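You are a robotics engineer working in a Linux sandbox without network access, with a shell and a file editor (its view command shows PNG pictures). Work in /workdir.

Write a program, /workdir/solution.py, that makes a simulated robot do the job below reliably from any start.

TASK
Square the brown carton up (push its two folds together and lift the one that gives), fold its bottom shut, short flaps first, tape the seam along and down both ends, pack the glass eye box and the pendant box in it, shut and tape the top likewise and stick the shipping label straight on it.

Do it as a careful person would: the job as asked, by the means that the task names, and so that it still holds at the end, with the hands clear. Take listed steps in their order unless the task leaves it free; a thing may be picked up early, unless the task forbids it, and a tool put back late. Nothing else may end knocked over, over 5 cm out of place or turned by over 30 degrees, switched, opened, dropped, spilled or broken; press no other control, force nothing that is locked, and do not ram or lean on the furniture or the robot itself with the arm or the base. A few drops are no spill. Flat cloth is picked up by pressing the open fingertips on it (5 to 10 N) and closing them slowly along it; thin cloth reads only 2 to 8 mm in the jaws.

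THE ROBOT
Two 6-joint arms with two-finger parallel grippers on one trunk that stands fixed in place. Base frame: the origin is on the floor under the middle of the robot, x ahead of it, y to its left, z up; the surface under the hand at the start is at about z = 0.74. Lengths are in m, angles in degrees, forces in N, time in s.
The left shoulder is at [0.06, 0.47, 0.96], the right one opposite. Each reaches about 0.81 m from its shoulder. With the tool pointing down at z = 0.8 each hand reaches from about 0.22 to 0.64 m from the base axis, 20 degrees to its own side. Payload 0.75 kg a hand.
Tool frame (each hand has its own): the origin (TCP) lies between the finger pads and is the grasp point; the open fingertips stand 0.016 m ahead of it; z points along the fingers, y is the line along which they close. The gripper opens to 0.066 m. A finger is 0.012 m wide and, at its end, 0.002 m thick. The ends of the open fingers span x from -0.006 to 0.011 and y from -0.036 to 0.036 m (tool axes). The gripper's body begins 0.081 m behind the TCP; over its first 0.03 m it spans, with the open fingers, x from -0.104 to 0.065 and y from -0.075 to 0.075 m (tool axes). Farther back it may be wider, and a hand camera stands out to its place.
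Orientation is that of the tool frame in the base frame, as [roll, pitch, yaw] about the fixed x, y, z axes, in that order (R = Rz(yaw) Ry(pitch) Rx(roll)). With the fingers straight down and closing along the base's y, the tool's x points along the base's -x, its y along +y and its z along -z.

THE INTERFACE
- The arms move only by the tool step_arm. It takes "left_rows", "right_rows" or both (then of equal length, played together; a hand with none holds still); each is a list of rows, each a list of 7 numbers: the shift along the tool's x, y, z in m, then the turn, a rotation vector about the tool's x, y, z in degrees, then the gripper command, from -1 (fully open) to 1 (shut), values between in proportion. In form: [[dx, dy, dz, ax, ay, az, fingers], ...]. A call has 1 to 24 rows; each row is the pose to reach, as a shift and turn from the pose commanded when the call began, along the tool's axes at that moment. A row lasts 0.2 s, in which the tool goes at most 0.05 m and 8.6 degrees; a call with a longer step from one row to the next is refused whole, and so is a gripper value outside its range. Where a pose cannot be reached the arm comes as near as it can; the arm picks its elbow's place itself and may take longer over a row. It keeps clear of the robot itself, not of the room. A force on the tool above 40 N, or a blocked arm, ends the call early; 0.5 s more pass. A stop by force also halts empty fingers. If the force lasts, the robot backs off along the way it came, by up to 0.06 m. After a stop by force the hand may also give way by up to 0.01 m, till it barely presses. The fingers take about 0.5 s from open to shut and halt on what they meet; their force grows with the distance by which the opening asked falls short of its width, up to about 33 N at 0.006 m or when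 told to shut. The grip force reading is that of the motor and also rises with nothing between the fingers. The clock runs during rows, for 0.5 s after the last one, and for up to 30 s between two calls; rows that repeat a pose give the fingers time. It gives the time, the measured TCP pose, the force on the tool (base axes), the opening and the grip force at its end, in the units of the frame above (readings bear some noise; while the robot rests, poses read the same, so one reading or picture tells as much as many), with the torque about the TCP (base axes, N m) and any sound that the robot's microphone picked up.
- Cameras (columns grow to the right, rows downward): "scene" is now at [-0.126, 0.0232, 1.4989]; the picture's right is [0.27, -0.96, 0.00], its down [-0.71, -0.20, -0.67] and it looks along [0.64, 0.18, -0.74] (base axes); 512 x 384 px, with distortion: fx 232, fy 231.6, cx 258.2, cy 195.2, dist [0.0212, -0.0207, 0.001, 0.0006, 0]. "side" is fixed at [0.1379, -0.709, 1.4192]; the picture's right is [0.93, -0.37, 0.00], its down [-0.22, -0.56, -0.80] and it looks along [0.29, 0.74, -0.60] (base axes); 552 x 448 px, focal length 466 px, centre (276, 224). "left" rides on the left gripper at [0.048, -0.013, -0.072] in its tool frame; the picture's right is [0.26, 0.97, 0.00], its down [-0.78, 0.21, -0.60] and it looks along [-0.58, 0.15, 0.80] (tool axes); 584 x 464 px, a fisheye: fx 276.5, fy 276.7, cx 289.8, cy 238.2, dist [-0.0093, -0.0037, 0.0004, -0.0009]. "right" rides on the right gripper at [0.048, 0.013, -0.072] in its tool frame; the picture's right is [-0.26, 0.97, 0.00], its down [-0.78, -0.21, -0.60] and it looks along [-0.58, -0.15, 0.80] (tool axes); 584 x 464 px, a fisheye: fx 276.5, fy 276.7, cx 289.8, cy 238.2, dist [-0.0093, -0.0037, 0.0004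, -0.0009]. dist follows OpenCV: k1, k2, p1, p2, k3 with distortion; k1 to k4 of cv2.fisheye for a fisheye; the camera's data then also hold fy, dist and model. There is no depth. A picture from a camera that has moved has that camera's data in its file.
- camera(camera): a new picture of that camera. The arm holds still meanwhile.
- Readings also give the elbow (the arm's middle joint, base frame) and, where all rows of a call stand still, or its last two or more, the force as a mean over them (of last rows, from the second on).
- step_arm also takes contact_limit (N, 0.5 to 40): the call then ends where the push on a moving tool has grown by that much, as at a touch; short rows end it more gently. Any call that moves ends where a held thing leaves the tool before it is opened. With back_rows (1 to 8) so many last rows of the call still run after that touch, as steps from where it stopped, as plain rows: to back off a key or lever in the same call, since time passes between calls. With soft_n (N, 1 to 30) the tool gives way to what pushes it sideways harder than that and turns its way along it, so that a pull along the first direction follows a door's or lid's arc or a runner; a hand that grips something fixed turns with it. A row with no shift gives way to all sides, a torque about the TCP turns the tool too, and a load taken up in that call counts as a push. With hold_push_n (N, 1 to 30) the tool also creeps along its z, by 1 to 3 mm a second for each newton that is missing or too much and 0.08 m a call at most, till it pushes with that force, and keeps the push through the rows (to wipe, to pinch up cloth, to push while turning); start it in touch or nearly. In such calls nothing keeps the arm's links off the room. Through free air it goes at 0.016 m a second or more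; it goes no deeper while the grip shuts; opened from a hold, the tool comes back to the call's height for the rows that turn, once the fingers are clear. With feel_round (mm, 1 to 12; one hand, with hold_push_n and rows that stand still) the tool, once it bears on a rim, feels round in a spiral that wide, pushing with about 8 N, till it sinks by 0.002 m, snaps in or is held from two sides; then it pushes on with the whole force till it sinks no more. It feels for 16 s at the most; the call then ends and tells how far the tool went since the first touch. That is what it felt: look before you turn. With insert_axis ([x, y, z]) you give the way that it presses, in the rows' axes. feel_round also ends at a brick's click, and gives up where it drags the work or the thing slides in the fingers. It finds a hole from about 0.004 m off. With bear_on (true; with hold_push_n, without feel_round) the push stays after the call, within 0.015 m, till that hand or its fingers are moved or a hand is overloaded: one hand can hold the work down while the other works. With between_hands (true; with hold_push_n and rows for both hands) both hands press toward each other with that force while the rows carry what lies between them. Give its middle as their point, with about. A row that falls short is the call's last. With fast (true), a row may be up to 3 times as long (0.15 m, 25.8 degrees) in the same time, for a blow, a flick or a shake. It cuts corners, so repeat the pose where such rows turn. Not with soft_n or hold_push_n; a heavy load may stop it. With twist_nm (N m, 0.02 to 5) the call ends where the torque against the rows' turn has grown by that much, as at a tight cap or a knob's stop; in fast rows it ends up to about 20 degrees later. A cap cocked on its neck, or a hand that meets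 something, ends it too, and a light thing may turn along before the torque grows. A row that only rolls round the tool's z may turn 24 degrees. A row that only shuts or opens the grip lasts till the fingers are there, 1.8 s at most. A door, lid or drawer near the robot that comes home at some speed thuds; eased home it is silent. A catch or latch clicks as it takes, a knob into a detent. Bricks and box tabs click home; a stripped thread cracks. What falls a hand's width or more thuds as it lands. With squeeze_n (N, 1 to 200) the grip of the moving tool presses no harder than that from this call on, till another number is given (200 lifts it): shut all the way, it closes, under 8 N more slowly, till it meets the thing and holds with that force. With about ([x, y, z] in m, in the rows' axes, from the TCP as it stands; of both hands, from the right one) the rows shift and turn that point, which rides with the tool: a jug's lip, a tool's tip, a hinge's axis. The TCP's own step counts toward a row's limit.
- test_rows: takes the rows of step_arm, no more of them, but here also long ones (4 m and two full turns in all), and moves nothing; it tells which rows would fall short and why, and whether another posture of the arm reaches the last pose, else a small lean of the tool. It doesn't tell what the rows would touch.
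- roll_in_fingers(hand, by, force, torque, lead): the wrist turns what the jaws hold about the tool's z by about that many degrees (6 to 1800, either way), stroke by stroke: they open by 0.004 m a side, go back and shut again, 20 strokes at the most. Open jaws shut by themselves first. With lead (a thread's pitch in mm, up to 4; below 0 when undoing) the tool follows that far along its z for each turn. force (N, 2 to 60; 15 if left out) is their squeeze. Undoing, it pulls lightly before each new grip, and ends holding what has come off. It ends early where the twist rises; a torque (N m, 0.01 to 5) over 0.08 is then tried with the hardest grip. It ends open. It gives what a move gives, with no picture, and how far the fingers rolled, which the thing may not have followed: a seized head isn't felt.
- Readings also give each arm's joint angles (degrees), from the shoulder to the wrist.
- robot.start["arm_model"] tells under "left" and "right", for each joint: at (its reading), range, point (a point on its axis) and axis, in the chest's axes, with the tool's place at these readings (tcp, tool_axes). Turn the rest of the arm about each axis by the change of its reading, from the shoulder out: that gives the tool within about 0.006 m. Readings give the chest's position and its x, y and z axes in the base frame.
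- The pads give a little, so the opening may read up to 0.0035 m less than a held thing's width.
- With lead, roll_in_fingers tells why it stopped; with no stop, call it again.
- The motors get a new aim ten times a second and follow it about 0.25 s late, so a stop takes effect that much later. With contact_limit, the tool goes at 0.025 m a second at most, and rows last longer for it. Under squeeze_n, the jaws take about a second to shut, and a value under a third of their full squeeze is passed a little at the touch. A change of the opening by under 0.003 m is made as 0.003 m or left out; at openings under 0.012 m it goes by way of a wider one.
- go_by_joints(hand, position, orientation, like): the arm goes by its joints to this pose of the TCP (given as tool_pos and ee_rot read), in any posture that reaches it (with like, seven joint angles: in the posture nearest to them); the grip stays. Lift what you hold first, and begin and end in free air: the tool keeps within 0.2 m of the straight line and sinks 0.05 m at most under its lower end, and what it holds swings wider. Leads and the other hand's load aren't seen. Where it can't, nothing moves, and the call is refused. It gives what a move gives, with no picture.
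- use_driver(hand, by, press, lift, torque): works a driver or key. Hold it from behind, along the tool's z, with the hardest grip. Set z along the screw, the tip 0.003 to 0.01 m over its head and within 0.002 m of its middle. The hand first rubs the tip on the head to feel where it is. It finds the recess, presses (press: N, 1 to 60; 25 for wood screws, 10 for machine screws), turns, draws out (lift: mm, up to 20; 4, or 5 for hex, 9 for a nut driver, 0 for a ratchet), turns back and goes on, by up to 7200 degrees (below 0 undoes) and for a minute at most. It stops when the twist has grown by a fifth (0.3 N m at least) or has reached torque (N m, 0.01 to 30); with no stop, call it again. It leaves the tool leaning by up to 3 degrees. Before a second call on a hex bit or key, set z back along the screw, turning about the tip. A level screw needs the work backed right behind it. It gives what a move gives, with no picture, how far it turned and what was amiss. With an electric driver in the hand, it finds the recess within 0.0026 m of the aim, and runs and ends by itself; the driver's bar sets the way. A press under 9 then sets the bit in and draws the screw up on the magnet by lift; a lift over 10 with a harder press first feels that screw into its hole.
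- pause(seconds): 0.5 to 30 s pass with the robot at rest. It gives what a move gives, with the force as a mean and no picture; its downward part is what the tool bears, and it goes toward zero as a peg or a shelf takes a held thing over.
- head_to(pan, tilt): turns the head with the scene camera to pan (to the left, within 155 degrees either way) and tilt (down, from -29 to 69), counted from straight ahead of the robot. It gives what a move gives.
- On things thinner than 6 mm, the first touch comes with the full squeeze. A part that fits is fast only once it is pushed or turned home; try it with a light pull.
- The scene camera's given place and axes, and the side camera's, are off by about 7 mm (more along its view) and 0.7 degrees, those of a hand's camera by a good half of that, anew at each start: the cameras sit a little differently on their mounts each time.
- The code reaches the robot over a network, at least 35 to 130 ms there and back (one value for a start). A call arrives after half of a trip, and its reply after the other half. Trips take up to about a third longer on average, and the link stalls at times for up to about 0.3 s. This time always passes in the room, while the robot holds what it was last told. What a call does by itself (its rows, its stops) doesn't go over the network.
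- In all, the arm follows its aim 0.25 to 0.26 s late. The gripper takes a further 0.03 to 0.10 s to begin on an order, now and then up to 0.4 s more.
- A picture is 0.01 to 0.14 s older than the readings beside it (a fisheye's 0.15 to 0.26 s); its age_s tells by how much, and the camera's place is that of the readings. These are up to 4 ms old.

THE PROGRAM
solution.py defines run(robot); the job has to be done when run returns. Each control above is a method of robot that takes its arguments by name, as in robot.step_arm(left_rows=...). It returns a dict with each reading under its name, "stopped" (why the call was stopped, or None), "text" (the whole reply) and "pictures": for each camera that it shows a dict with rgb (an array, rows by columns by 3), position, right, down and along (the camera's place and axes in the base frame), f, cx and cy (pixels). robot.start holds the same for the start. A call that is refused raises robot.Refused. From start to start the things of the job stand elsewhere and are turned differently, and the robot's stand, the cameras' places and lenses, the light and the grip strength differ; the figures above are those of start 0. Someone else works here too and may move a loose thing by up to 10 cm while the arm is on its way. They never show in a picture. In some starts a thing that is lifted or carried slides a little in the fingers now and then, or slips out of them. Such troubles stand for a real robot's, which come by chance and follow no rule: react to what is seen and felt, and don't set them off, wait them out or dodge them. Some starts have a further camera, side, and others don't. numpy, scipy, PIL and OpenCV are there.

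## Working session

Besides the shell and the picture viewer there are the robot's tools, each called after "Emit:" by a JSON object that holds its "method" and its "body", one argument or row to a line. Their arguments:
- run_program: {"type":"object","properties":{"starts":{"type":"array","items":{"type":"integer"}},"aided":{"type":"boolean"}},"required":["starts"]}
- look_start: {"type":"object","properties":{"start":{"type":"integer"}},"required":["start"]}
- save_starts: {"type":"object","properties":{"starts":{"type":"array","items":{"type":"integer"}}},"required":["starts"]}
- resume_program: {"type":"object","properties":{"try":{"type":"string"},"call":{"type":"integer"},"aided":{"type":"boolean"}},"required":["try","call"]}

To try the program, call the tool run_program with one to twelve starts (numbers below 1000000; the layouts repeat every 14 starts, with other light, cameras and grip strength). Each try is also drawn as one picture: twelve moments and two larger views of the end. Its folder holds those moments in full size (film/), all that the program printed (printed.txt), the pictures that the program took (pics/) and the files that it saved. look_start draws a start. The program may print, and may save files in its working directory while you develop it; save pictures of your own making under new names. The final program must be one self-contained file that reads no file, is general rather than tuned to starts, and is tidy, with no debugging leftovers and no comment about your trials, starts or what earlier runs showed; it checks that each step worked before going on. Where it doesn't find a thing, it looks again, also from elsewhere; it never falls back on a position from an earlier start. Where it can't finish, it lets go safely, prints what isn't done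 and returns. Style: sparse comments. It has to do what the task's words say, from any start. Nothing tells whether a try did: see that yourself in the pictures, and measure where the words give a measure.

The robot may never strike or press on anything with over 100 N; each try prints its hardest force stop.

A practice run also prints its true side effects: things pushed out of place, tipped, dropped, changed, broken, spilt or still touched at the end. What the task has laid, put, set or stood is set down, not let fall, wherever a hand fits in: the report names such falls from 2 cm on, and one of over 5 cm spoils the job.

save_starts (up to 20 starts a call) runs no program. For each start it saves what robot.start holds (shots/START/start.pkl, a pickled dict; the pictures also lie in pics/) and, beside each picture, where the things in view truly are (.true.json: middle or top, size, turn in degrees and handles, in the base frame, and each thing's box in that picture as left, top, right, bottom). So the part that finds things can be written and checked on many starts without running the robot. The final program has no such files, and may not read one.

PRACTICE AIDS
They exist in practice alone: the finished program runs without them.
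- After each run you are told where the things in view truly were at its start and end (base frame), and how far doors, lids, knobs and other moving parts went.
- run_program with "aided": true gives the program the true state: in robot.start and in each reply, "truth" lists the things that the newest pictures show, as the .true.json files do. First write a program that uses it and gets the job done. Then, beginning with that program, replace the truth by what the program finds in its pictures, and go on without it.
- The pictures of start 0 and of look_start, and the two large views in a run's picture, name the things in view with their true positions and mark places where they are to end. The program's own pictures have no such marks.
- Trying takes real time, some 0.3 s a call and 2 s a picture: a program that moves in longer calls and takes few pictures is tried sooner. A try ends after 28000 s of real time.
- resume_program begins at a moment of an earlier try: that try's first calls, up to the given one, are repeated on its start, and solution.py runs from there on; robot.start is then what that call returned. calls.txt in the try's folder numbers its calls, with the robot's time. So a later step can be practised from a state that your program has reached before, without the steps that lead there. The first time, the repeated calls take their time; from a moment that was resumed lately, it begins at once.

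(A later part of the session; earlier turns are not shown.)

```bash
cd /workdir; cat src/a_geo.py src/b_rig.py
```

```text
"""Squares up a flat carton, shuts and tapes its bottom, packs it, shuts and tapes its top and labels it."""
from contextlib import suppress
from copy import copy
from dataclasses import dataclass, field, replace
from itertools import product

import cv2
import numpy as np
from scipy import ndimage
from scipy.optimize import least_squares
from scipy.spatial.transform import Rotation

X, Y, Z = np.eye(3)
SIDE = {'left': 1.0, 'right': -1.0}
TABLE = 0.74
OPEN, SHUT = -1.0, 1.0


class Trouble(Exception):
    """A step did not work."""


# ---------------------------------------------------------------- geometry

def unit(v):
    return np.asarray(v, float) / np.linalg.norm(v)


def turn(vector):
    return Rotation.from_rotvec(vector, degrees=True).as_matrix()


def rot(axis, angle):
    x, y, z = unit(axis)
    k = np.array([[0, -z, y], [z, 0, -x], [-y, x, 0]])
    return np.eye(3) + sin(angle) * k + (1 - cos(angle)) * k @ k


def rotvec(R):
    return Rotation.from_matrix(R).as_rotvec(degrees=True)


def sin(angle):
    return np.sin(np.radians(angle))


def cos(angle):
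    return np.cos(np.radians(angle))


def heading(v):
    return np.degrees(np.arctan2(v[1], v[0]))


def wrap(angle, period=360, around=0):
    return (angle - around + period / 2) % period - period / 2 + around


def mix(a, b, t):
    return np.asarray(a) * (1 - t) + np.asarray(b) * t


def frame(z, y):
    z = unit(z)
    y = unit(y - z * (y @ z))
    return np.c_[np.cross(y, z), y, z]


def tool(az, tilt, roll=0):
    """Fingers down, then swung by tilt toward the heading az."""
    return rot(Z, az) @ rot(Y, 180 - tilt) @ rot(Z, roll)


TIP = np.array([0.0025, 0, 0.016])


def by_tip(point, R, grip=None):
    return point - R @ TIP, R, grip


def jaws(width):
    return 1 - width / 0.033


# ---------------------------------------------------------------- the arms

LIMITS = np.array([[-175, 175], [-104, 70], [2, 178], [-175, 175], [-105, 126], [-175, 175.0]])
UPPER_ARM, FOREARM, HAND, WRIST_REACH = np.array([0.05955, 0, 0.3]), 0.3, 0.1997, 0.599


def shoulder(hand):
    return np.array([0.06, 0.47 * SIDE[hand], 0.96])


def forward(hand, q):
    """Tool position and orientation, elbow and wrist at the joint angles q."""
    s = -SIDE[hand]
    upper = rot(Z, s * q[0]) @ rot(Y, q[1])
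    fore = upper @ rot(Y, q[2])
    R = fore @ rot(Z, s * q[3]) @ rot(Y, q[4]) @ rot(Z, s * q[5])
    elbow = shoulder(hand) + upper @ UPPER_ARM
    wrist = elbow + FOREARM * fore[:, 2]
    return wrist + HAND * R[:, 2], R, elbow, wrist


def inverse(hand, p, R, wrist_up=False):
    """Joint angles for a tool pose, or None out of reach."""
    s = -SIDE[hand]
    w = p - HAND * R[:, 2] - shoulder(hand)
    a, crank = np.linalg.norm(UPPER_ARM), np.arctan2(UPPER_ARM[0], UPPER_ARM[2])
    c = (w @ w - a * a - FOREARM ** 2) / (2 * a * FOREARM)
    if abs(c) > 1:
        return None
    bend = np.arccos(c)
    lift = np.arctan2(np.hypot(w[0], w[1]), w[2]) - np.arctan2(FOREARM * np.sin(bend), a + FOREARM * c) - crank
    az = np.arctan2(w[1], w[0])
    M = (rot(Z, np.degrees(az)) @ rot(Y, np.degrees(lift + bend + crank))).T @ R
    k = -1 if wrist_up else 1
    return np.degrees([s * az, lift, bend + crank, s * np.arctan2(k * M[1, 2], k * M[0, 2]),
                       k * np.arccos(np.clip(M[2, 2], -1, 1)), s * np.arctan2(k * M[2, 1], -k * M[2, 0])])


def lean_into_reach(hand, p, R, most=12):
    """Swings the tool a little toward the line from the shoulder where the wrist would be out of reach."""
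    way = p - shoulder(hand)
    length = np.linalg.norm(way)
    allowed = np.arccos(np.clip((length ** 2 + HAND ** 2 - WRIST_REACH ** 2) / (2 * length * HAND), -1, 1))
    excess = np.degrees(np.arccos(np.clip(way @ R[:, 2] / length, -1, 1)) - allowed)
    return R if excess <= 0 else rot(np.cross(R[:, 2], way), min(excess, most)) @ R


def joint_margin(q):
    return -99 if q is None else min((q - LIMITS[:, 0]).min(), (LIMITS[:, 1] - q).min(), abs(q[4]) - 2)


def box_points(low, high, gap):
    grid = [np.linspace(a, b, int(np.ceil((b - a) / gap)) + 1) for a, b in zip(low, high)]
    P = np.stack(np.meshgrid(*grid), -1).reshape(-1, 3)
    return P[(np.isclose(P, low) | np.isclose(P, high)).any(1)]


def box_distance(P, centre, R, size):
    d = np.abs((P - centre) @ R) - np.asarray(size) / 2
    return np.linalg.norm(np.maximum(d, 0), axis=-1) + np.minimum(d.max(-1), 0)


# Rail, motor, the two cameras and the wrist, in tool millimetres.
HAND_PARTS = [((-28, -75, -94), (25, 75, -67)), ((-38, -30, -132), (15, 30, -94)), ((-104, -25, -111), (-60, 25, -85)),
              ((-125, -25, -130), (-60, 25, -111)), ((40, -28, -88), (65, 28, -66)), ((-22, -22, -200), (22, 22, -132))]
PLATFORM = np.array([-0.11, 0, 0.733]), np.eye(3), (0.6, 1.4, 0.2)
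HAND_BODY = np.vstack([box_points(low, high, 20) for low, high in HAND_PARTS]) / 1000


def hand_points(p, R, grip):
    fingers = [(x, side * (16.5 * (1 - grip) + y), 16 - 61 * t) for t in np.linspace(0, 1, 6) for side in (-1, 1)
               for x in np.linspace(-3.5 - 23.5 * t, 8.5 + 21.5 * t, 3) for y in (0, 2 + 25 * t)]
    return p + np.vstack([HAND_BODY, np.array(fingers) / 1000]) @ R.T


class Arm:
    """One arm: its calibration, the pose aimed at and the command that stands for it."""

    def __init__(self, name):
        self.name = name
        self.cal = np.zeros(15)  # joint offsets, camera turn, camera shift and shoulder shift, in degrees and mm
        self.slack = np.zeros(6)
        self.grip = OPEN
        self.wrist_up = False
        self.sent_is_exact = False

    def read(self, reply):
        key = self.name + '_'
        self.q = np.delete(reply[key + 'joint angles'], 2)
        R = Rotation.from_euler('xyz', reply[key + 'ee_rot'], degrees=True).as_matrix()
        self.reading = np.array(reply[key + 'tool_pos']), R
        self.width = reply[key + 'width']
        self.force = np.array(reply[key + 'ft_force'])

    def true_pose(self):
        p, R = forward(self.name, self.q + self.cal[:6])[:2]
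        p0, R0 = forward(self.name, self.q)[:2]
        return self.reading[0] + p - p0 + self.cal[12:] / 1000, R @ R0.T @ self.reading[1]

    def tip(self):
        p, R = self.true_pose()
        return p + R @ TIP

    def aim_here(self):
        self.p, self.R = self.true_pose()
        self.sent, self.sent_is_exact = self.reading, False

    def recalibrate(self, cal):
        q = self.joints(self.p, self.R)
        self.cal = cal
        self.p, self.R = self.pose(q)

    def joints(self, p, R):
        q = inverse(self.name, p - self.cal[12:] / 1000, R, self.wrist_up)
        return None if q is None else q - self.cal[:6]

    def pose(self, q):
        p, R = forward(self.name, q + self.cal[:6])[:2]
        return p + self.cal[12:] / 1000, R

    def commands(self, path):
        """Leads each pose by what the joints will lose to their weight and friction."""
        last, slack, out = self.joints(self.p, self.R), self.slack, []
        for p, R, grip in path:
            q = self.joints(p, R)
            if joint_margin(q) < 0:
                raise Trouble(f'the {self.name} hand cannot reach {np.round(p, 3)}')
            if last is not None:
                slack = np.clip(slack + np.clip((q - last) / 0.15, -1, 1), -1, 1)
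            last = q
            tcp, _, elbow, wrist = forward(self.name, q)
            load = sum(w * np.hypot(*(a - shoulder(self.name))[:2]) for w, a in ((8.8, elbow), (8.8, wrist), (4.9, tcp)))
            lead = slack * [0.18, 0.23 + 0.06 * load, 0.52, 0.27, 0.27, 0.2] - [0, 0.15 + 0.1 * load, 0.5, 0, 0, 0]
            out.append((*forward(self.name, q + lead)[:2], grip, slack))
        return out

    def give(self, p, force):
        """How far past p the hand must be sent to push there with this force."""
        around = np.cross(Z, p - shoulder(self.name))
        return around * (around @ force) / 125 + force / 2500

    def complete(self, p=None, R=None, grip=None):
        p = self.p if p is None else np.array(p, float)
        R = lean_into_reach(self.name, p - self.cal[12:] / 1000, self.R if R is None else R)
        return p, R, self.grip if grip is None else grip


class Rig:
    """Moves the arms in true base coordinates."""

    def __init__(self, robot):
        self.robot = robot
        self.arms = {name: Arm(name) for name in SIDE}
        self.left, self.right = self.arms['left'], self.arms['right']
        self.heard = ''
        self.take(robot.start)
        for arm in self.arms.values():
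            arm.aim_here()

    def take(self, reply):
        for arm in self.arms.values():
            arm.read(reply)
        self.heard += ' '.join(line for line in reply['text'].split('\n') if line.startswith('heard'))
        return reply

    def pause(self, seconds):
        self.take(self.robot.pause(seconds=seconds))

    def by_joints(self, arm, command, like):
        angles = Rotation.from_matrix(command[1]).as_euler('xyz', degrees=True)
        self.take(self.robot.go_by_joints(hand=arm.name, position=list(command[0]), orientation=list(angles),
                                          like=list(np.insert(like, 2, 0))))
        arm.sent, arm.sent_is_exact = command, True

    def resync(self, hand):
        """After a stop the command is known only roughly; a move by joints sets it anew."""
        arm = self.arms[hand]
        if not arm.sent_is_exact:
            with suppress(self.robot.Refused):
                self.by_joints(arm, arm.sent, arm.q)

    def bend_wrist(self, hand, up):
        """Takes the wrist through its straight pose, which only a move by joints can do."""
        arm = self.arms[hand]
        if arm.wrist_up != up:
            q = np.array([25, -15, 115, 0, 16 if up else -16, 0.0])
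            self.travel(**{hand: arm.pose(q)})
            q[4] *= -1
            self.by_joints(arm, forward(hand, q)[:2], q)
            arm.wrist_up, (arm.p, arm.R) = up, arm.pose(q)

    def play(self, paths, **options):
        """Runs lists of (position, orientation, grip), one for each hand that moves."""
        count = max(map(len, paths.values()))
        paths = {h: [self.arms[h].complete(*pose) for pose in path + path[-1:] * (count - len(path))]
                 for h, path in paths.items()}
        plans = {h: self.arms[h].commands(path) for h, path in paths.items()}
        self.heard = ''
        for first in range(0, count, 24):
            last, rows = min(first + 24, count), {}
            for h, plan in plans.items():
                p0, R0 = self.arms[h].sent
                rows[h + '_rows'] = [[*(R0.T @ (p - p0)), *rotvec(R0.T @ R), float(g)] for p, R, g, _ in plan[first:last]]
            why = self.take(self.robot.step_arm(**rows, **options))['stopped']
            for h, plan in plans.items():
                arm = self.arms[h]
                arm.p, arm.R, arm.grip = paths[h][last - 1]
                arm.sent, arm.slack = plan[last - 1][:2], plan[last - 1][3]
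                if why:
                    arm.aim_here()
            if why:
                raise Trouble(why)

    def line(self, step=0.032, swing=6, hold=0, options=None, **targets):
        """Straight moves of one or both hands; parts of a target that are None stay as they are."""
        ends = {h: self.arms[h].complete(*target) for h, target in targets.items()}
        turns = {h: rotvec(R @ self.arms[h].R.T) for h, (_, R, _) in ends.items()}
        count = 1 + int(max(max(np.linalg.norm(ends[h][0] - self.arms[h].p) / step, np.linalg.norm(turns[h]) / swing, 1)
                            for h in ends))
        times = [*np.arange(1, count + 1) / count, *[1] * hold]
        self.play({h: [(mix(self.arms[h].p, p, t), turn(turns[h] * t) @ self.arms[h].R, grip) for t in times]
                   for h, (p, _, grip) in ends.items()}, **(options or {}))

    def move(self, hand, pose, step=0.032, swing=6, hold=0, **options):
        self.line(step, swing, hold, options, **{hand: pose})

    def shift(self, hand, by, **more):
        self.move(hand, (self.arms[hand].p + by,), **more)

    def grip(self, hold=3, **grips):
        self.line(hold=hold, **{hand: (None, None, grip) for hand, grip in grips.items()})

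    def follow(self, hand, path):
        self.move(hand, path[0])
        self.play({hand: path[1:]})

    def settle(self, hand, pose, within=0.002, **more):
        """Moves there and then takes up what error is left."""
        self.move(hand, pose, **more)
        for _ in range(3):
            error = pose[0] - self.arms[hand].true_pose()[0]
            if np.linalg.norm(error) < within:
                break
            self.shift(hand, 0.8 * error)

    def touch_down(self, hand, within=0.024):
        """Lowers the hand in small steps till it no longer follows; returns the tool's height."""
        arm = self.arms[hand]
        for _ in range(int(within / 0.003)):
            before = arm.tip()[2]
            self.shift(hand, -0.003 * Z)
            if before - arm.tip()[2] < 0.0012 and arm.true_pose()[0][2] - arm.p[2] > 0.002:
                return arm.true_pose()[0][2]
        raise Trouble(f'the {hand} hand found nothing to touch')

    def press(self, hand, pose, depth=0.009):
        """Goes down onto a surface and sinks the aim this far below it, about a newton a millimetre."""
        arm = self.arms[hand]
        self.move(hand, pose, step=0.01)
        for _ in range(2):
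            missing = depth - (arm.true_pose()[0][2] - arm.p[2])
            if abs(missing) > 0.0015:
                self.shift(hand, -missing * Z)

    def travel(self, pace=1.0, **targets):
        """Long moves through free air, with the joints turning evenly."""
        ways, count = {}, 1
        for h, target in targets.items():
            self.resync(h)
            arm = self.arms[h]
            p, R, grip = arm.complete(*target)
            start, end = arm.joints(arm.p, arm.R), arm.joints(p, R)
            if joint_margin(end) < 0:
                raise Trouble(f'the {h} hand cannot reach {np.round(p, 3)}')
            ways[h] = arm.q if start is None else start, end, grip
            poses = [arm.pose(mix(*ways[h][:2], t)) for t in np.linspace(0, 1, 11)]
            for a, b in zip(poses, poses[1:]):
                rows = max(np.linalg.norm(a[0] - b[0]) / 0.035, np.linalg.norm(rotvec(a[1].T @ b[1])) / 6.5)
                count = max(count, 1 + int(max(10 * rows, np.abs(end - ways[h][0]).max() / 9) / pace))
        self.play({h: [(*self.arms[h].pose(mix(start, end, i / count)), grip) for i in range(1, count + 1)]
                   for h, (start, end, grip) in ways.items()})
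```

```bash
cd /workdir; cat src/c_things.py src/d_eyes.py
```

```text
# ---------------------------------------------------------------- the things

INNER, WALL, CARD, FLAP = np.array([0.21, 0.184]), 0.086, 0.0035, 0.094
HALF_LONG, HALF_WIDE = (INNER + CARD) / 2
FLAPS = 'LRFK'  # the short flaps at -u and +u, the long ones at -v and +v


@dataclass
class Carton:
    """Own axes: u along the seam, v across it, w toward the end being worked on.

    That end faces up at pitch 0 and the robot at pitch 90. The walls meet at `shear` degrees.
    """
    centre: np.ndarray
    az: float
    pitch: float = 0.0
    shear: float = 90.0
    flaps: dict = field(default_factory=lambda: dict.fromkeys(FLAPS, 0.0))
    far_end_shut: bool = False

    @property
    def R(self):
        return rot(Z, self.az) @ rot(X, self.pitch)

    def at(self, u, v, w):
        """A point measured from the middle of the rim."""
        return self.centre + self.R @ [u, v, w + WALL / 2]

    def hinge(self, name, angle):
        """Middle of a flap's crease and the directions up the flap, to its inner side and along the crease."""
        slant = np.array([cos(self.shear), sin(self.shear), 0])
        sign = -1 if name in 'LF' else 1
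        if name in 'LR':
            middle, crease, outward = sign * INNER[0] / 2 * X - 0.004 * Z, slant, sign * np.cross(slant, Z)
        else:
            middle, crease, outward = sign * INNER[1] / 2 * slant, X, sign * Y
        up, inner = Z * cos(angle) - outward * sin(angle), -outward * cos(angle) - Z * sin(angle)
        return self.at(*middle + outward * CARD / 2), self.R @ up, self.R @ inner, self.R @ crease

    def pinch(self, name, angle, aside, lean, grip, back=0.0, radius=0.074):
        """Jaws round a short flap, aside from its middle and leaning along its edge."""
        hinge, up, _, crease = self.hinge(name, angle)
        R = frame(crease * sin(lean) - up * cos(lean), np.cross(up, crease))
        return hinge + up * radius + crease * aside - back * R[:, 2], R, grip

    def push(self, name, angle, radius, aside, R, grip=SHUT, off=0.003):
        """Fingertip on the outer face of a flap."""
        hinge, up, inner, crease = self.hinge(name, angle)
        return by_tip(hinge + up * radius + crease * aside - inner * off, R, grip)

    def on_wall(self, toward, aside, gap, lift=0.0):
        """Open fingers against the wall that lies behind the heading `toward`, in the carton's axes."""
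        half = (HALF_WIDE if toward % 180 else HALF_LONG) + CARD / 2
        return by_tip(self.at(*rot(Z, toward) @ [-half - gap, aside, lift - 0.022]), self.R @ tool(toward, 28), OPEN)

    def on_corner(self, toward, gap, lift=0.0):
        """Open fingers astride the upright edge that lies behind the diagonal heading `toward`."""
        way = rot(Z, toward) @ X
        corner = -np.sign(way) * [HALF_LONG + CARD / 2, HALF_WIDE + CARD / 2, 0]
        return by_tip(self.at(*corner + (0.028 - gap) * way + (lift - 0.022) * Z), self.R @ tool(toward, 28), OPEN)

    def with_flaps(self, **angles):
        return replace(self, flaps={**self.flaps, **angles})

    def with_shear(self, shear):
        """The same carton lying on the same wall."""
        move = INNER[1] / 2 * np.array([cos(shear) - cos(self.shear), sin(shear) - sin(self.shear), 0])
        return replace(self, centre=self.centre + self.R @ move, shear=shear)

    def placed(self, xy, az):
        return replace(self, centre=np.array([xy[0], xy[1], self.centre[2]]), az=az)

    def moved(self, by, angle):
        return self.placed(self.centre[:2] + by, self.az + angle)

    def parts(self):
        return dict(card=self.panels())

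    def panels(self):
        """Walls and flaps as (centre, axes, size)."""
        out = []
        for name in FLAPS:
            length = INNER[int(name in 'LR')]
            hinge, up, inner, crease = self.hinge(name, 0)
            middle = hinge - up * ((hinge - self.centre) @ up)
            out.append((middle, np.c_[up, inner, crease], (WALL, CARD, length + 2 * CARD * sin(self.shear))))
            for mirror, angle in ((np.eye(3), self.flaps[name]), (np.eye(3) - 2 * np.outer(up, up), 90 * self.far_end_shut)):
                hinge, *axes = self.hinge(name, angle)
                axes = np.column_stack(axes)
                out.append((middle + mirror @ (hinge + axes[:, 0] * FLAP / 2 - middle), mirror @ axes,
                            (FLAP, CARD, length - 0.005)))
        return out


@dataclass
class Block:
    """Something that stands on the table."""
    xy: np.ndarray
    yaw: float
    size: tuple
    colour: str = None

    def moved(self, by, angle):
        return replace(self, xy=self.xy + by, yaw=self.yaw + angle)

    def parts(self):
        return {self.colour: self.panels()}

    def at(self, x, y, z):
        return np.array([*self.xy, TABLE]) + rot(Z, self.yaw) @ [x, y, z]

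    def panels(self):
        return [(self.at(0, 0, self.size[2] / 2), rot(Z, self.yaw), self.size)]


def disc(centre, axes, radius, height, count=6):
    """A cylinder made of boxes."""
    size = 2 * radius * cos(90 / count) * 1.008, 2 * radius * sin(90 / count), height
    return [(centre, axes @ rot(Z, 180 * i / count), size) for i in range(count)]


@dataclass
class Gun:
    """Own axes: x from the handle to the roller, z up as it lies on its side."""
    centre: np.ndarray
    R: np.ndarray

    @property
    def yaw(self):
        return heading(self.R[:, 0])

    def at(self, x, y, z):
        return self.centre + self.R @ [x, y, z]

    def moved(self, by, angle):
        return Gun(self.centre + [*by, 0], rot(Z, angle) @ self.R)

    def parts(self):
        return dict(tape=disc(self.at(0.0345, 0.008, 0), self.R, 0.0535, 0.05),
                    red=[(self.at(-0.0895, -0.017, 0), self.R, (0.129, 0.018, 0.03)),
                         *disc(self.at(0.0345, 0.008, 0.025), self.R, 0.038, 0.001)])

    def panels(self):
        return [*sum(self.parts().values(), []), (self.at(0.115, -0.03, 0), self.R, (0.077, 0.065, 0.058))]


class Feeder(Block):
    """Placed by the label, which sticks out over its near edge."""

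    def parts(self):
        Q = rot(Z, self.yaw)
        return dict(dark=[(self.at(0.026, 0, 0.037), Q, (0.118, 0.12, 0.074))],
                    white=[(self.at(0, 0, 0.0745), Q, (*self.size[:2], 0.001))])

    def panels(self):
        return sum(self.parts().values(), [])


LABEL = (0.114, 0.092, 0.075)
BOXES = {'pendant box': ((0.13, 0.052, 0.04), 'purple'), 'glass eye box': ((0.11, 0.055, 0.05), 'teal')}
GUN_HEIGHT, GUN_GRIP, GUN_ROLLER = TABLE + 0.029, (-0.06, -0.017, -0.004), np.array([0.1425, -0.0515, 0])
# Once lifted, the gun swings in the jaws till its handle rests on the hand.
ROLLER_IN_HAND, GUN_IN_HAND = np.array([-0.1613, -0.0381, 0.1233]), tool(0, 38).T
ROLLER = 0.011



# ---------------------------------------------------------------- pictures

# Ranges of hue, saturation and value once the table is white.
COLOURS = dict(card=((20, 52), (0.3, 1), (0.14, 9)), tape=((18, 44), (0.7, 1), (0.2, 9)), red=((-22, 15), (0.42, 1), (0.2, 9)),
               teal=((140, 215), (0.3, 1), (0.12, 9)), purple=((245, 330), (0.3, 1), (0.1, 9)),
               print=((-30, 150), (0.22, 1), (0, 9)), dark=((-30, 330), (0, 1), (0, 0.36)), white=((-30, 330), (0, 0.2), (0.6, 9)))
CORNERS = np.array(list(product((-0.5, 0.5), repeat=3)))


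def hsv(rgb):
    out = cv2.cvtColor(rgb.reshape(1, -1, 3).astype(np.float32), cv2.COLOR_RGB2HSV).reshape(rgb.shape)
    out[..., 0] = wrap(out[..., 0], around=150)
    return out


def has_colour(rgb, name):
    low, high = np.transpose(COLOURS[name])
    return ((hsv(rgb) >= low) & (hsv(rgb) <= high)).all(-1)


def is_background(rgb, name):
    """Neither of that colour, nor printed on it, nor so dark that it may be an arm in front of it."""
    unsure = dict(white=[], teal=['dark', 'print'], purple=['dark', 'print']).get(name, ['dark'])
    return ~np.any([has_colour(rgb, colour) for colour in (name, *unsure)], 0)


def stack(panels):
    return [np.array(column, float) for column in zip(*panels)]


def meets(origin, directions, panels):
    """Which of these rays meet one of the boxes."""
    centres, axes, sizes = stack(panels)
    start, way = np.einsum('bi,bij->bj', origin - centres, axes), np.einsum('ni,bij->nbj', directions, axes) + 1e-12
    a, b = (-sizes / 2 - start) / way, (sizes / 2 - start) / way
    return (np.minimum(a, b).max(-1).clip(0) < np.maximum(a, b).min(-1)).any(1)


@dataclass
class Outline:
    """Points on the edges of a model's boxes, and the lines of sight along which the picture has them."""
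    colour: str
    box: np.ndarray
    point: np.ndarray
    axis: np.ndarray
    sight: np.ndarray
    expected: int

    def gaps(self, view, parts):
        """In pixels."""
        centres, axes, sizes = (column[self.box] for column in stack(parts[self.colour]))
        normal = np.cross(centres + np.einsum('nij,nj->ni', axes, self.point * sizes) - view.place,
                          axes[np.arange(len(axes)), :, self.axis])
        return view.K[0, 0] * (normal * (self.sight @ view.axes.T)).sum(1) / np.linalg.norm(normal, axis=1)


class View:
    """A picture, balanced so that the table is white, and the camera that took it."""

    def __init__(self, picture, arm=None):
        self.arm, self.name = copy(arm), arm.name if arm else 'scene'
        self.given = np.array(picture['position']), frame(picture['along'], np.array(picture['down']))
        self.place, self.axes = self.given
        self.K = np.array([[picture['f'], 0, picture['cx']], [0, picture.get('fy', picture['f']), picture['cy']], [0, 0, 1]])
        self.dist, self.fisheye = np.array(picture.get('dist', np.zeros(5)), float), picture.get('model') == 'fisheye'
        self.rgb = np.array(picture['rgb'], np.float32)
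        table = self.read(self.pixels(box_points((0.3, -0.45, TABLE), (0.7, 0.45, TABLE), 0.01)))
        level = table.min(1)
        self.rgb /= np.maximum(np.median(table[level >= 0.8 * np.percentile(level, 99)], 0), 20)

    def correct(self, cal):
        """Places the camera by a calibration: its own turn and shift, or all of its arm's."""
        place, axes = self.given
        if self.arm:
            self.arm.cal = cal
            (p0, R0), (p, R) = self.arm.reading, self.arm.true_pose()
            place, axes, cal = p + R @ R0.T @ (place - p0), R @ R0.T @ axes, cal[6:12]
        self.place, self.axes = place + axes @ cal[3:] / 1000, axes @ turn(cal[:3])

    def pixels(self, P):
        q = (np.reshape(P, (-1, 3)) - self.place) @ self.axes
        flat = q[:, :2] / np.maximum(q[:, 2:], 1e-6)
        if self.fisheye:
            uv = cv2.fisheye.distortPoints(flat[None], self.K, self.dist)[0]
        else:
            uv = cv2.projectPoints(np.c_[flat, np.ones(len(q))], np.zeros(3), np.zeros(3), self.K, self.dist)[0][:, 0]
        return np.where(np.linalg.norm(flat, axis=1, keepdims=True) < 1.5, uv, -99).reshape(*np.shape(P)[:-1], 2)

    def sights(self, uv):
        """Lines of sight in the camera's own axes."""
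        flat = (cv2.fisheye if self.fisheye else cv2).undistortPoints(np.array([uv], float), self.K, self.dist).reshape(-1, 2)
        return np.c_[flat, np.ones(len(flat))] / np.sqrt(1 + (flat ** 2).sum(1, keepdims=True))

    def read(self, uv):
        """Colours between the pixels; black outside the picture."""
        return np.stack([ndimage.map_coordinates(layer, [uv[..., 1], uv[..., 0]], order=1)
                         for layer in np.moveaxis(self.rgb, 2, 0)], -1)

    def search(self, thing, reach, turns, cell=0.004):
        """Slides and turns a thing on the table to where its silhouette covers most of its colours."""
        corners = np.vstack([c + CORNERS * size @ axes.T for c, axes, size in thing.panels()])
        middle, steps = corners.mean(0), int(reach / cell)
        half = int(min(1.5 * np.linalg.norm(corners - middle, axis=1).max(), 0.4) / cell)
        grid = np.mgrid[-half - steps:half + steps + 1, -half - steps:half + steps + 1, :1][..., 0].T * cell
        rgb = self.read(self.pixels(middle + grid))
        maps = {c: has_colour(rgb, c).astype(np.float32) - is_background(rgb, c) for c in thing.parts()}
        distance = np.linalg.norm(grid[half:-half, half:-half], axis=-1)
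        results = []
        for angle in turns:
            score, covered = 0, np.zeros((2 * half + 1,) * 2, np.uint8)
            for colour, panels in reversed(thing.moved((0, 0), angle).parts().items()):
                shape = np.zeros_like(covered)
                for centre, axes, size in panels:
                    rays = centre + CORNERS * size @ axes.T - self.place
                    flat = self.place + rays * (middle[2] - self.place[2]) / np.minimum(rays[:, 2:], -0.01) - middle
                    cv2.fillConvexPoly(shape, cv2.convexHull(np.int32(16 * (flat[:, :2] / cell + half))), 1, shift=4)
                shape, covered = shape & ~covered, shape | covered
                rim = cv2.dilate(shape, None, iterations=2) - shape
                score = score + cv2.matchTemplate(maps[colour], np.float32(shape) - np.float32(rim) / 2, cv2.TM_CCORR)
            score = score / covered.sum() - 0.05 * distance / reach - 0.0004 * abs(angle)
            row, column = np.unravel_index(score.argmax(), score.shape)
            results.append((score.max(), (column - steps) * cell, (row - steps) * cell, angle))
        score, dx, dy, angle = max(results)
        return thing.moved((dx, dy), angle), score

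    def outline(self, colour, panels, reach):
        """Looks for each piece of the model's silhouette within `reach` pixels."""
        centres, axes, sizes = stack(panels)
        pixel = np.linalg.norm(centres.mean(0) - self.place) / self.K[0, 0]
        edges = [(b, axis, *np.insert(corner, axis, (i + 0.5) / n - 0.5))
                 for b in range(len(panels)) for axis in range(3) for corner in CORNERS[:4, 1:]
                 for n in [int(sizes[b, axis] / max(2 * pixel, 0.003) + 0.5)] for i in range(n)]
        (box, axis), point = np.int32(edges)[:, :2].T, np.array(edges)[:, 2:]
        P, D = centres[box] + np.einsum('nij,nj->ni', axes[box], point * sizes[box]), axes[box, :, axis]
        N = np.cross(P - self.place, D)
        N /= np.linalg.norm(N, axis=1, keepdims=True)
        N *= np.sign((N * (P - centres[box])).sum(1, keepdims=True))
        free = ~np.any([meets(self.place, P + N * pixel * k - self.place, panels) for k in (0.1, 1.5, 3)], 0)
        box, axis, point, P, D, N = (a[free] for a in (box, axis, point, P, D, N))
        uv = self.pixels(P)
        normal = (self.pixels(P + 0.001 * D) - uv) @ [[0, 1], [-1, 0]]
        normal *= np.sign((normal * (self.pixels(P + 0.001 * N) - uv)).sum(1, keepdims=True))
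        normal /= np.linalg.norm(normal, axis=1, keepdims=True) + 1e-9
        along = np.arange(-reach - 2, reach + 2.1, 0.5)
        rgb = self.read(uv[:, None] + along[:, None] * normal[:, None])
        step = np.linalg.norm(rgb[:, 2:] - rgb[:, :-2], axis=-1)
        before, strength, after = step[:, 2:-4], step[:, 3:-3], step[:, 4:-2]
        inside, outside = rgb[:, :-8], rgb[:, 8:]
        change = hsv(outside) - hsv(inside)
        shaded_table = (change[..., 1] < -0.2) & (change[..., 2] > -0.03)
        valid = has_colour(inside, colour) & (is_background(outside, colour) | shaded_table) & (strength > np.maximum(before, after))
        merit = valid * strength / (1 + (along[4:-4] / reach) ** 2)
        rows = np.flatnonzero(merit.max(1) > 0.04)
        before, strength, after = (a[rows, merit[rows].argmax(1)] for a in (before, strength, after))
        offset = along[4:-4][merit[rows].argmax(1)] + 0.25 * (after - before) / (2 * strength - before - after)
        sight = self.sights(np.vstack([uv[rows] + offset[:, None] * normal[rows], [0, 0]]))[:-1]
        return Outline(colour, box[rows], point[rows], axis[rows], sight, len(P))

    def fit(self, model, spread, reaches=(7, 4, 2)):
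        """Fits model(x), which may also move the camera, with x near zero by `spread`; returns it and its outlines."""
        x = np.zeros(len(spread))
        for reach in reaches:
            outlines = [self.outline(colour, panels, reach) for colour, panels in model(x * spread).parts().items()]

            def misfit(x):
                parts = model(x * spread).parts()
                gaps = np.concatenate([outline.gaps(self, parts) for outline in outlines])
                return np.r_[soften(gaps, reach / 4) / 1.5, x]

            x = least_squares(misfit, x, max_nfev=12, ftol=1e-3).x
        return model(x * spread), outlines


def soften(gaps, scale):
    """Makes gaps far over `scale` count for little."""
    return scale * np.sign(gaps) * np.sqrt(np.log1p((gaps / scale) ** 2))


ARM_SPREAD = np.array([1, 1, 1, 4, 4, 4, 0.4, 0.4, 0.4, 3, 3, 3, 4, 4, 4])
HEAD_SPREAD = np.array([0.5, 0.5, 0.5, 5, 5, 7])


def calibrate(views, carton):
    """Fits both arms, the scene camera and the flat carton to pictures of it."""
    spread = np.r_[ARM_SPREAD, ARM_SPREAD, HEAD_SPREAD, 0.02, 0.02, 3]

    def split(x):
        left, right, scene, pose = np.split(x * spread, [15, 30, 36])
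        return dict(left=left, right=right, scene=scene), carton.moved(pose[:2], pose[2])

    def trace(view, first):
        cals, flat = split(x)
        cal = cals[view.name]
        view.correct(cal)
        if first:
            flat = view.search(flat, 0.08, range(-12, 13, 3))[0]

        def model(change):
            view.correct(cal + (np.r_[np.zeros(6), change, 0, 0, 0] if view.arm else change))
            return flat

        return view.fit(model, np.repeat([3, 15], 3) if first else np.repeat([0.5, 3], 3), (24, 12, 6, 3) if first else (6, 3))[1][0]

    def misfit(x):
        cals, flat = split(x)
        parts, out = flat.parts(), [x]
        for view, outline in zip(views, outlines):
            view.correct(cals[view.name])
            out.append(soften(outline.gaps(view, parts), 3) / (8 if view.arm else 1.5))
        return np.concatenate(out)

    x = np.zeros(len(spread))
    for first in (True, False):
        outlines = [trace(view, first) for view in views]
        x = least_squares(misfit, x, max_nfev=15, ftol=1e-3).x
    return split(x)


class Eyes:
    def __init__(self, rig):
        self.rig, self.head = rig, np.zeros(6)

    def view(self, camera='scene'):
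        arm = self.rig.arms.get(camera)
        view = View(self.rig.robot.camera(camera=camera)['pictures'][camera], arm)
        view.correct(arm.cal if arm else self.head)
        return view

    def thing(self, guess, camera='scene', reach=0.12, turns=range(-32, 33, 8), view=None):
        """The thing where the camera sees it now, or None."""
        view = view or self.view(camera)
        rough = view.search(guess, reach, turns)[0]
        rough, score = view.search(rough, 0.03, range(-9, 10, 3), 0.003)
        thing, outlines = view.fit(lambda x: rough.moved(x[:2], x[2]), (0.01, 0.01, 5), (10, 5, 3) if view.arm else (4, 2, 2))
        return thing if self.accept(thing, view, score, outlines) else None

    def carton(self, guess):
        view = self.view()
        rough = view.search(guess, 0.12, range(-30, 31, 5))[0]
        rough, score = view.search(rough, 0.03, range(-4, 5, 2))

        def model(x):
            carton = rough.moved(x[:2], x[2]).with_flaps(**{name: guess.flaps[name] + by for name, by in zip(FLAPS, x[4:])})
            return carton.with_shear(guess.shear + x[3]) if guess.pitch else replace(carton, shear=90 + x[3])

        carton, outlines = view.fit(model, np.r_[0.006, 0.006, 2, 8 if guess.pitch else 2, [5] * 4], (5, 3, 2))
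        return carton if self.accept(carton, view, score, outlines) else None

    def held_gun(self, guess):
        """Fits the gun as it hangs in the jaws, turning it about the place where they hold it."""
        view, held = self.view(), guess.at(*GUN_GRIP)

        def model(x):
            R = guess.R @ turn(x[:3])
            return Gun(held + guess.R @ x[3:] - R @ GUN_GRIP, R)

        gun, outlines = view.fit(model, (3, 3, 4, 0.008, 0.003, 0.005), (10, 6, 3, 2))
        return gun if self.accept(gun, view, 1, outlines) else None

    def accept(self, thing, view, score, outlines):
        return score > 0.3 and sum(len(o.box) for o in outlines) > 0.25 * sum(o.expected for o in outlines)
```

```bash
cd /workdir; sed -n 1,330p src/e_job.py
```

```text
# ---------------------------------------------------------------- the job

PARK = {h: (np.array([0.30, 0.33 * s, 1.05]), tool(-35 * s, 10), OPEN) for h, s in SIDE.items()}
FOLD_SPOT, FOLD_AZ = (0.39, -0.08), -88
TAPE_SPOT, TAPE_AZ = (0.385, -0.075), -45
FLIP_SPOT = (0.41, -0.075)
PACK_SPOT = (0.37, -0.06)
VIEWPOINTS = [(39, 43, 50, 8, 68, -143), (81, 45, 58, -62, 76, -112), (68, 12, 115, -91, 32, -67), (66, 32, 68, 0, 80, 36),
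              (37, 16, 109, 81, 45, 39), (29, 38, 72, 61, 81, 42), (70, 35, 65, -4, 61, 101), (36, 47, 45, 35, 66, 148)]
FLAT = 2
AJAR = jaws(0.052)
WALL_DIP, TOP_DIP = 37, 75
LABEL_ASIDE = 0.042
PACK_TILT, BOX_BITE, BOX_SQUEEZE = 26, 0.006, 11
ON_WALL, ON_TOP = HALF_LONG + CARD / 2 + ROLLER, CARD / 2 + ROLLER


def both(poses):
    """Turns a list of poses for both hands into a list for each hand."""
    return {hand: [pose[hand] for pose in poses] for hand in SIDE}


class Job:
    def __init__(self, robot):
        self.rig = Rig(robot)
        self.eyes = Eyes(self.rig)
        self.carton = None
        self.things = {}

    def look(self, **flaps):
        guess = self.carton.with_flaps(**flaps)
        self.carton = self.eyes.carton(guess) or self.eyes.carton(guess) or guess
        return self.carton

    def look_for(self, name, hand=None):
        guess = self.things[name]
        thing = self.eyes.thing(guess, hand or 'scene')
        if thing is None:
            raise Trouble(f'the {name} is not to be seen')
        self.things[name] = thing
        return thing

    def rise(self, *hands, height=1.02):
        arms = [self.rig.arms[h] for h in hands]
        self.rig.line(**{a.name: ([a.p[0], a.p[1] + 0.03 * SIDE[a.name], max(a.p[2], height)],) for a in arms})

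    def park(self, *hands):
        for hand in hands:
            self.rig.bend_wrist(hand, up=False)
        self.rig.travel(**{hand: PARK[hand] for hand in hands})

    def room(self, hand, poses, skip=None):
        """The least gap between the hand and the things at these poses; negative if out of reach."""
        arm = self.rig.arms[hand]
        if min(joint_margin(arm.joints(*arm.complete(*pose)[:2])) for pose in poses) < 5:
            return -1
        points = np.vstack([hand_points(*pose) for pose in poses])
        things = [self.carton] + [thing for name, thing in self.things.items() if name != skip]
        return min(box_distance(points, *panel).min() for panel in [PLATFORM] + [p for t in things for p in t.panels()])

    def survey(self):
        """Finds the flat carton, calibrates the arms and the scene camera on it, and finds the other things."""
        rig, eyes = self.rig, self.eyes
        self.park(*SIDE)
        rig.take(rig.robot.head_to(pan=0, tilt=48))
        flat = Carton(np.array([0.41, 0, TABLE + HALF_WIDE + CARD / 2]), -90, 90).with_shear(FLAT)
        views = [eyes.view()]
        flat = eyes.thing(flat, reach=0.25, turns=range(-48, 49, 6), view=views[0])
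        for hand, arm in rig.arms.items():
            swing = -SIDE[hand] * heading(flat.centre - shoulder(hand)) - 55
            for q in VIEWPOINTS:
                rig.travel(**{hand: arm.pose(q + swing * np.eye(6)[0])})
                rig.pause(0.5)
                views.append(eyes.view(hand))
            self.park(hand)
        cals, self.carton = calibrate(views, flat)
        eyes.head = cals['scene']
        for hand, arm in rig.arms.items():
            arm.recalibrate(cals[hand])
        view = eyes.view()
        guesses = {'gun': Gun(np.array([0.5, -0.36, GUN_HEIGHT]), np.eye(3)), 'feeder': Feeder(np.array([0.5, 0.2]), 0, LABEL),
                   **{name: Block(np.array([0.42, 0.2]), 0, *BOXES[name]) for name in BOXES}}
        self.things = {name: eyes.thing(guess, reach=0.25, turns=range(-90, 90, 9), view=view) for name, guess in guesses.items()}

    # ------------------------------------------------------------ squaring up and turning over

    def square_up(self, push=15):
        rig, carton = self.rig, self.carton
        Q, foot = rot(Z, carton.az), carton.with_shear(90).centre
        foot[2] = TABLE

        ground = dict.fromkeys(SIDE, 0.0)

        def left(u, z, push=0.0, tilt=8):
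            p = foot + Q @ [u, -0.008, z + ground['left']]
            return by_tip(p + rig.left.give(p, push * Q[:, 0]), Q @ tool(0, tilt), SHUT)

        def right(u, z, push=0.0):
            """One finger against the edge of the fold and the other just above the upper wall."""
            p, R = foot + Q @ [u, -0.008, z + ground['right']], Q @ rot(Z, 30) @ rot(X, 17) @ tool(180, 0)
            return p + rig.right.give(p, -push * Q[:, 0]) - R @ [-0.0035, 0.033, 0.016], R, OPEN

        def opened(angle):
            """Both hands on the folds, the carton moving to the right so that the left hand can lean out of its way."""
            along, force = np.interp(angle, (25, 65), (0, 0.09)), np.interp(angle, (18, 40, 60), (push, 5, 3))
            tilt = np.interp(angle, (30, 90), (8, 56))
            return dict(left=left(along - 0.1125, np.interp(tilt, (8, 45, 56), (0.002, 0.008, 0.016)), force, tilt),
                        right=right(along + 0.107 + 0.184 * cos(angle) + 0.004 * sin(angle), 0.184 * sin(angle) - 0.0065, force))

        rig.travel(left=left(-0.125, 0.12), right=right(0.305, 0.12))
        rig.line(left=left(-0.125, 0.025), right=right(0.305, 0.025))
        rig.line(step=0.008, left=left(-0.125, 0.008), right=right(0.305, 0.008))
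        ground = {hand: rig.touch_down(hand) - pose(0, 0)[0][2] for hand, pose in (('left', left), ('right', right))}
        rig.line(step=0.008, left=left(-0.122, 0.002), right=right(0.303, 0.001))
        rig.line(step=0.004, left=left(-0.1125, 0.001), right=right(0.291, 0))
        rig.line(step=0.004, left=left(-0.1125, 0.001, 9), right=right(0.291, 0, 9))
        self.snap()
        rig.move('right', right(0.29, 0.013, 9), step=0.003)
        rig.line(step=0.003, hold=2, **opened(6))
        self.snap()
        for a, b in ((7, 22), (22, 44), (44, 66), (66, 91)):
            rig.play(both([opened(angle) for angle in np.arange(a, b, 1.5)]))
            self.snap()
        rig.touch_down('right')
        self.snap()
        rig.shift('left', Q @ [-0.015, 0, 0], step=0.002)
        self.snap()
        rig.shift('left', Q @ [-0.03, 0, 0.06])
        rig.shift('left', Q @ [-0.06, 0, 0.08])
        self.carton = replace(carton, centre=carton.centre + 0.09 * Q[:, 0]).with_shear(90)
        self.look()

    def near_flaps(self, carton, grip, bend=0, back=0.0):
        return {h: carton.pinch(name, -bend, 0.05, -18, grip, back, 0.07) for h, name in zip(SIDE, 'LR')}

    def take_near_flaps(self, *hands):
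        rig, carton = self.rig, self.carton

        def poses(carton, grip, back=0.0):
            return {h: pose for h, pose in self.near_flaps(carton, grip, back=back).items() if h in hands}

        rig.travel(**poses(replace(carton, centre=carton.centre + 0.12 * Z), AJAR, 0.06))
        rig.line(**poses(carton, AJAR, 0.05))
        rig.line(step=0.01, **poses(carton, AJAR))
        rig.grip(**dict.fromkeys(hands, SHUT))

    def set_creases(self):
        """Holds the carton folded past square for a while, so that it does not spring back flat."""
        rig = self.rig
        self.take_near_flaps('left')
        self.look()
        rig.shift('right', self.carton.R @ [0.05, 0.004, 0], step=0.006)
        rig.shift('right', self.carton.R @ [0.04, 0.09, 0])
        self.look()
        self.take_near_flaps('right')
        self.look()
        self.carton = carton = replace(self.carton.with_shear(90), centre=self.carton.with_shear(90).centre + 0.008 * Z)
        square = self.near_flaps(carton, SHUT)
        rig.line(step=0.004, **square)

        def folded(shear):
            inward = carton.R[:, 0] * HALF_LONG * (1 - sin(shear))
            return dict(left=(square['left'][0] + inward - 2 * HALF_LONG * cos(shear) * Z,), right=(square['right'][0] - inward,))

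        way = [folded(shear) for shear in np.arange(90, 141, 5)]
        rig.play(both(way))
        self.snap()
        rig.pause(12)
        rig.play(both(way[::-1]))
        self.look()

    def stand_up(self, spot, az):
        """Turns the end that the hands hold upward."""
        rig, carton = self.rig, self.carton
        start, way = carton.centre[2], []
        below = WALL / 2 + (CARD / 2 if carton.far_end_shut else FLAP)
        for t in np.linspace(0, 1, 5)[1:]:
            height = mix(start, TABLE + HALF_WIDE + 0.02, t)
            way.append(self.near_flaps(replace(carton, centre=np.array([*carton.centre[:2], height])), SHUT))
        for t in np.linspace(0, 1, 25)[1:]:
            pitch = 90 * (1 - t)
            height = TABLE + 0.02 + below * cos(pitch) + HALF_WIDE * sin(pitch)
            now = replace(carton, centre=np.array([*mix(carton.centre[:2], spot, t), height]), pitch=pitch,
                          az=mix(carton.az, az, t))
            way.append(self.near_flaps(now, SHUT, 42 * min(1, 1.5 * t)))
        rig.play(both(way))
        now.centre[2] = TABLE + below
        rig.line(step=0.005, **self.near_flaps(now, SHUT, 42))
        rig.line(**self.near_flaps(now, SHUT, 24))
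        rig.line(hold=2, **self.near_flaps(now, AJAR, 22))
        self.carton = now
        self.look(L=-21, R=-21)

    def flip(self):
        """Squeezes the end walls between the fingertips and lays the carton down, open end toward the robot."""
        rig, carton = self.rig, self.carton

        def hands(carton, gap):
            return {h: by_tip(carton.at(-s * (HALF_LONG + CARD / 2 + gap), -0.045, -WALL / 2),
                              carton.R @ rot(X, 45) @ tool(90 - 90 * s, 90), OPEN) for h, s in SIDE.items()}

        for hand in SIDE:
            rig.bend_wrist(hand, up=True)
        rig.travel(**hands(replace(carton, centre=carton.centre + 0.12 * Z), 0.025))
        rig.line(**hands(carton, 0.02))
        rig.line(step=0.006, **hands(carton, -0.012))
        self.snap()
        way = [hands(replace(carton, centre=carton.centre + 0.02 * t * Z), -0.012) for t in (0.25, 0.5, 0.75, 1)]
        for t in np.linspace(0, 1, 25)[1:]:
            height = TABLE + 0.02 + (WALL / 2 + FLAP) * cos(90 * t) + HALF_WIDE * sin(90 * t)
            now = replace(carton, centre=np.array([*mix(carton.centre[:2], FLIP_SPOT, t), height]), pitch=-90 * t)
            way.append(hands(now, -0.012))
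        rig.play(both(way))
        self.snap()
        now.centre[2] = TABLE + HALF_WIDE
        rig.line(step=0.005, **hands(now, -0.012))
        rig.line(step=0.008, **hands(now, 0.025))
        self.rise(*SIDE)
        self.park(*SIDE)
        self.carton = Carton(now.centre, now.az, 90, far_end_shut=True)
        self.look()

    # ------------------------------------------------------------ folding

    def fold_short_flaps(self):
        rig, carton = self.rig, self.carton

        def hands(carton, left, right, grip, back=0.0):
            return dict(left=carton.pinch('L', left, 0.03, 0, grip, back), right=carton.pinch('R', right, 0.04, 36, grip, back))

        left, right = carton.flaps['L'], carton.flaps['R']
        if carton.far_end_shut:
            rig.travel(**hands(carton, left, right, AJAR, 0.06))
        rig.line(step=0.015, **hands(carton, left, right, AJAR))
        rig.grip(left=SHUT, right=SHUT)
        carton = carton.placed(FOLD_SPOT, FOLD_AZ)
        rig.line(step=0.01, **hands(replace(carton, centre=carton.centre + 0.003 * Z), -28, -22, SHUT))
        rig.line(**hands(replace(carton, centre=carton.centre - 0.002 * Z), -30, -22, SHUT))
        rig.play({'right': [hands(carton, -30, t, SHUT)['right'] for t in (*np.linspace(-22, 46, 14), *np.linspace(46, 22, 6))]})
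        rig.grip(hold=2, right=AJAR)
        rig.shift('right', -0.06 * rig.right.R[:, 2])
        self.carton = carton
        carton = self.look(L=-30, R=20)

        def on_right(angle):
            rest = (95 - angle) / 75
            return carton.push('R', angle, 0.07, 0.016, carton.R @ rot(Y, min(95 - angle, 22)) @ tool(-90, 1 + 12 * rest))

        def on_left(angle):
            return carton.push('L', angle, 0.078 - 0.028 * max(0, angle / 95), 0.008, carton.R @ tool(0, 48))

        rig.move('right', carton.push('R', 22, 0.19, 0.016, rig.right.R, AJAR, 0.04))
        rig.travel(right=carton.push('R', 22, 0.15, 0.016, on_right(20)[1], SHUT, 0.04))
        rig.follow('right', [on_right(t) for t in np.linspace(0, 66, 10)])
        carton = self.look(R=64)

        # Half shut, the right flap backs the carton against the push on the left one.
        rig.move('left', carton.pinch('L', -21, 0.03, 0, AJAR), hold=2)
        rig.shift('left', 0.02 * Y - 0.05 * rig.left.R[:, 2])
        rig.move('left', carton.push('L', -21, 0.13, 0.008, on_left(0)[1], off=0.03))
        rig.follow('left', [on_left(t) for t in np.linspace(-42, 55, 13)])
        carton = self.look(L=50)
        rig.play(both([dict(left=on_left(mix(55, 95, t)), right=on_right(mix(66, 95, t))) for t in np.linspace(0.1, 1, 8)]))
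        carton = self.look(L=85, R=94)

        # The right hand spreads its fingers over both flaps.
        way = []
        for t in np.linspace(0, 1, 8):
            R = carton.R @ rot(Y, 7 * np.sqrt(abs(sin(180 * t)))) @ tool(-90, 1 + 11 * t)
            way.append(by_tip(carton.at(0.036, 0.016, -0.008) - R[:, 1] * 0.033 * t, R, 1 - 2 * t))
        rig.follow('right', way + way[-1:] * 2)
        rig.shift('left', carton.R @ [-0.04, 0, 0.03])
        rig.shift('left', carton.R @ [-0.04, 0, 0.04])
        self.look(L=90, R=95)

    def crease(self, hand, name, pinch, angle):
        """Bends a flap in a pinch, which leaves the light carton where it is, and lets it go at rest."""
        rig, start = self.rig, self.carton.flaps[name]
        rig.travel(**{hand: pinch(start, AJAR, 0.05)})
        rig.move(hand, pinch(start, AJAR), step=0.012)
        rig.grip(**{hand: SHUT})
        way = (*np.arange(start, angle, 4.5), *[angle] * 4, *np.arange(angle, 0.55 * angle, -5))
        rig.play({hand: [pinch(t, SHUT) for t in way]})
        rig.move(hand, pinch(angle / 2, AJAR), hold=2)
        rig.move(hand, pinch(angle / 2, AJAR, 0.055))
        return self.look(**{name: angle / 2})

    def fold_long_flaps(self):
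        rig, carton = self.rig, self.carton
        carton = self.crease('left', 'F', lambda t, grip, back=0.0: carton.pinch('F', t, -0.089, 70, grip, back, 0.07), 78)

        def near(angle):
            rest = (90 - angle) / 90
            return carton.R @ rot(X, 8 * rest) @ tool(0, 42 + 8 * rest)

        rig.travel(left=carton.push('F', 18, 0.075, -0.135, near(18), AJAR))
        rig.follow('left', [carton.push('F', t, 0.07, -0.075, near(t)) for t in np.linspace(18, 98, 14)])
        carton = self.look(F=90)

        def far_pinch(angle, grip, back=0.0):
            p, R, _ = carton.pinch('K', angle, 0.076, -9, grip, back, 0.078)
            return p, R @ rot(Z, 180), grip

        rig.move('right', by_tip(carton.at(0.035, 0.016, 0.03), carton.R @ rot(Y, 12) @ tool(-90, 8), SHUT), step=0.015)
        rig.move('right', by_tip(carton.at(0.08, 0.02, 0.125), carton.R @ rot(Y, 25) @ tool(-110, 0)))
        carton = self.crease('right', 'K', far_pinch, 57)

        def far(angle):
            rest = (90 - angle) / 90
            return carton.R @ rot(X, -14 * rest) @ tool(180, 22 + 16 * rest)

        rig.move('right', carton.push('K', 8, 0.135, 0.075, far(8), AJAR))
        rig.follow('right', [carton.push('K', t, 0.075 - 0.012 * t / 90, 0.066, far(t)) for t in np.linspace(8, 97, 16)])
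        carton = self.look(K=90)

        # The right hand spreads its fingers over the seam, and the left one takes its place.
        way = []
        for t in np.linspace(0, 1, 8):
            R = carton.R @ rot(X, -8 * np.sqrt(abs(sin(180 * t)))) @ tool(180, 22 + 13 * t)
            way.append(by_tip(carton.at(0.07, 0.033, -0.005) + R[:, 1] * 0.033 * t, R, 1 - 2 * t))
        rig.follow('right', way + way[-1:] * 2)
        self.seat()

    # ------------------------------------------------------------ turning the shut carton

    def holder(self, height, tilt=5):
        """The open left hand astride the seam."""
        return by_tip(self.carton.at(-0.074, 0, height), self.carton.R @ tool(40, tilt), OPEN)
```

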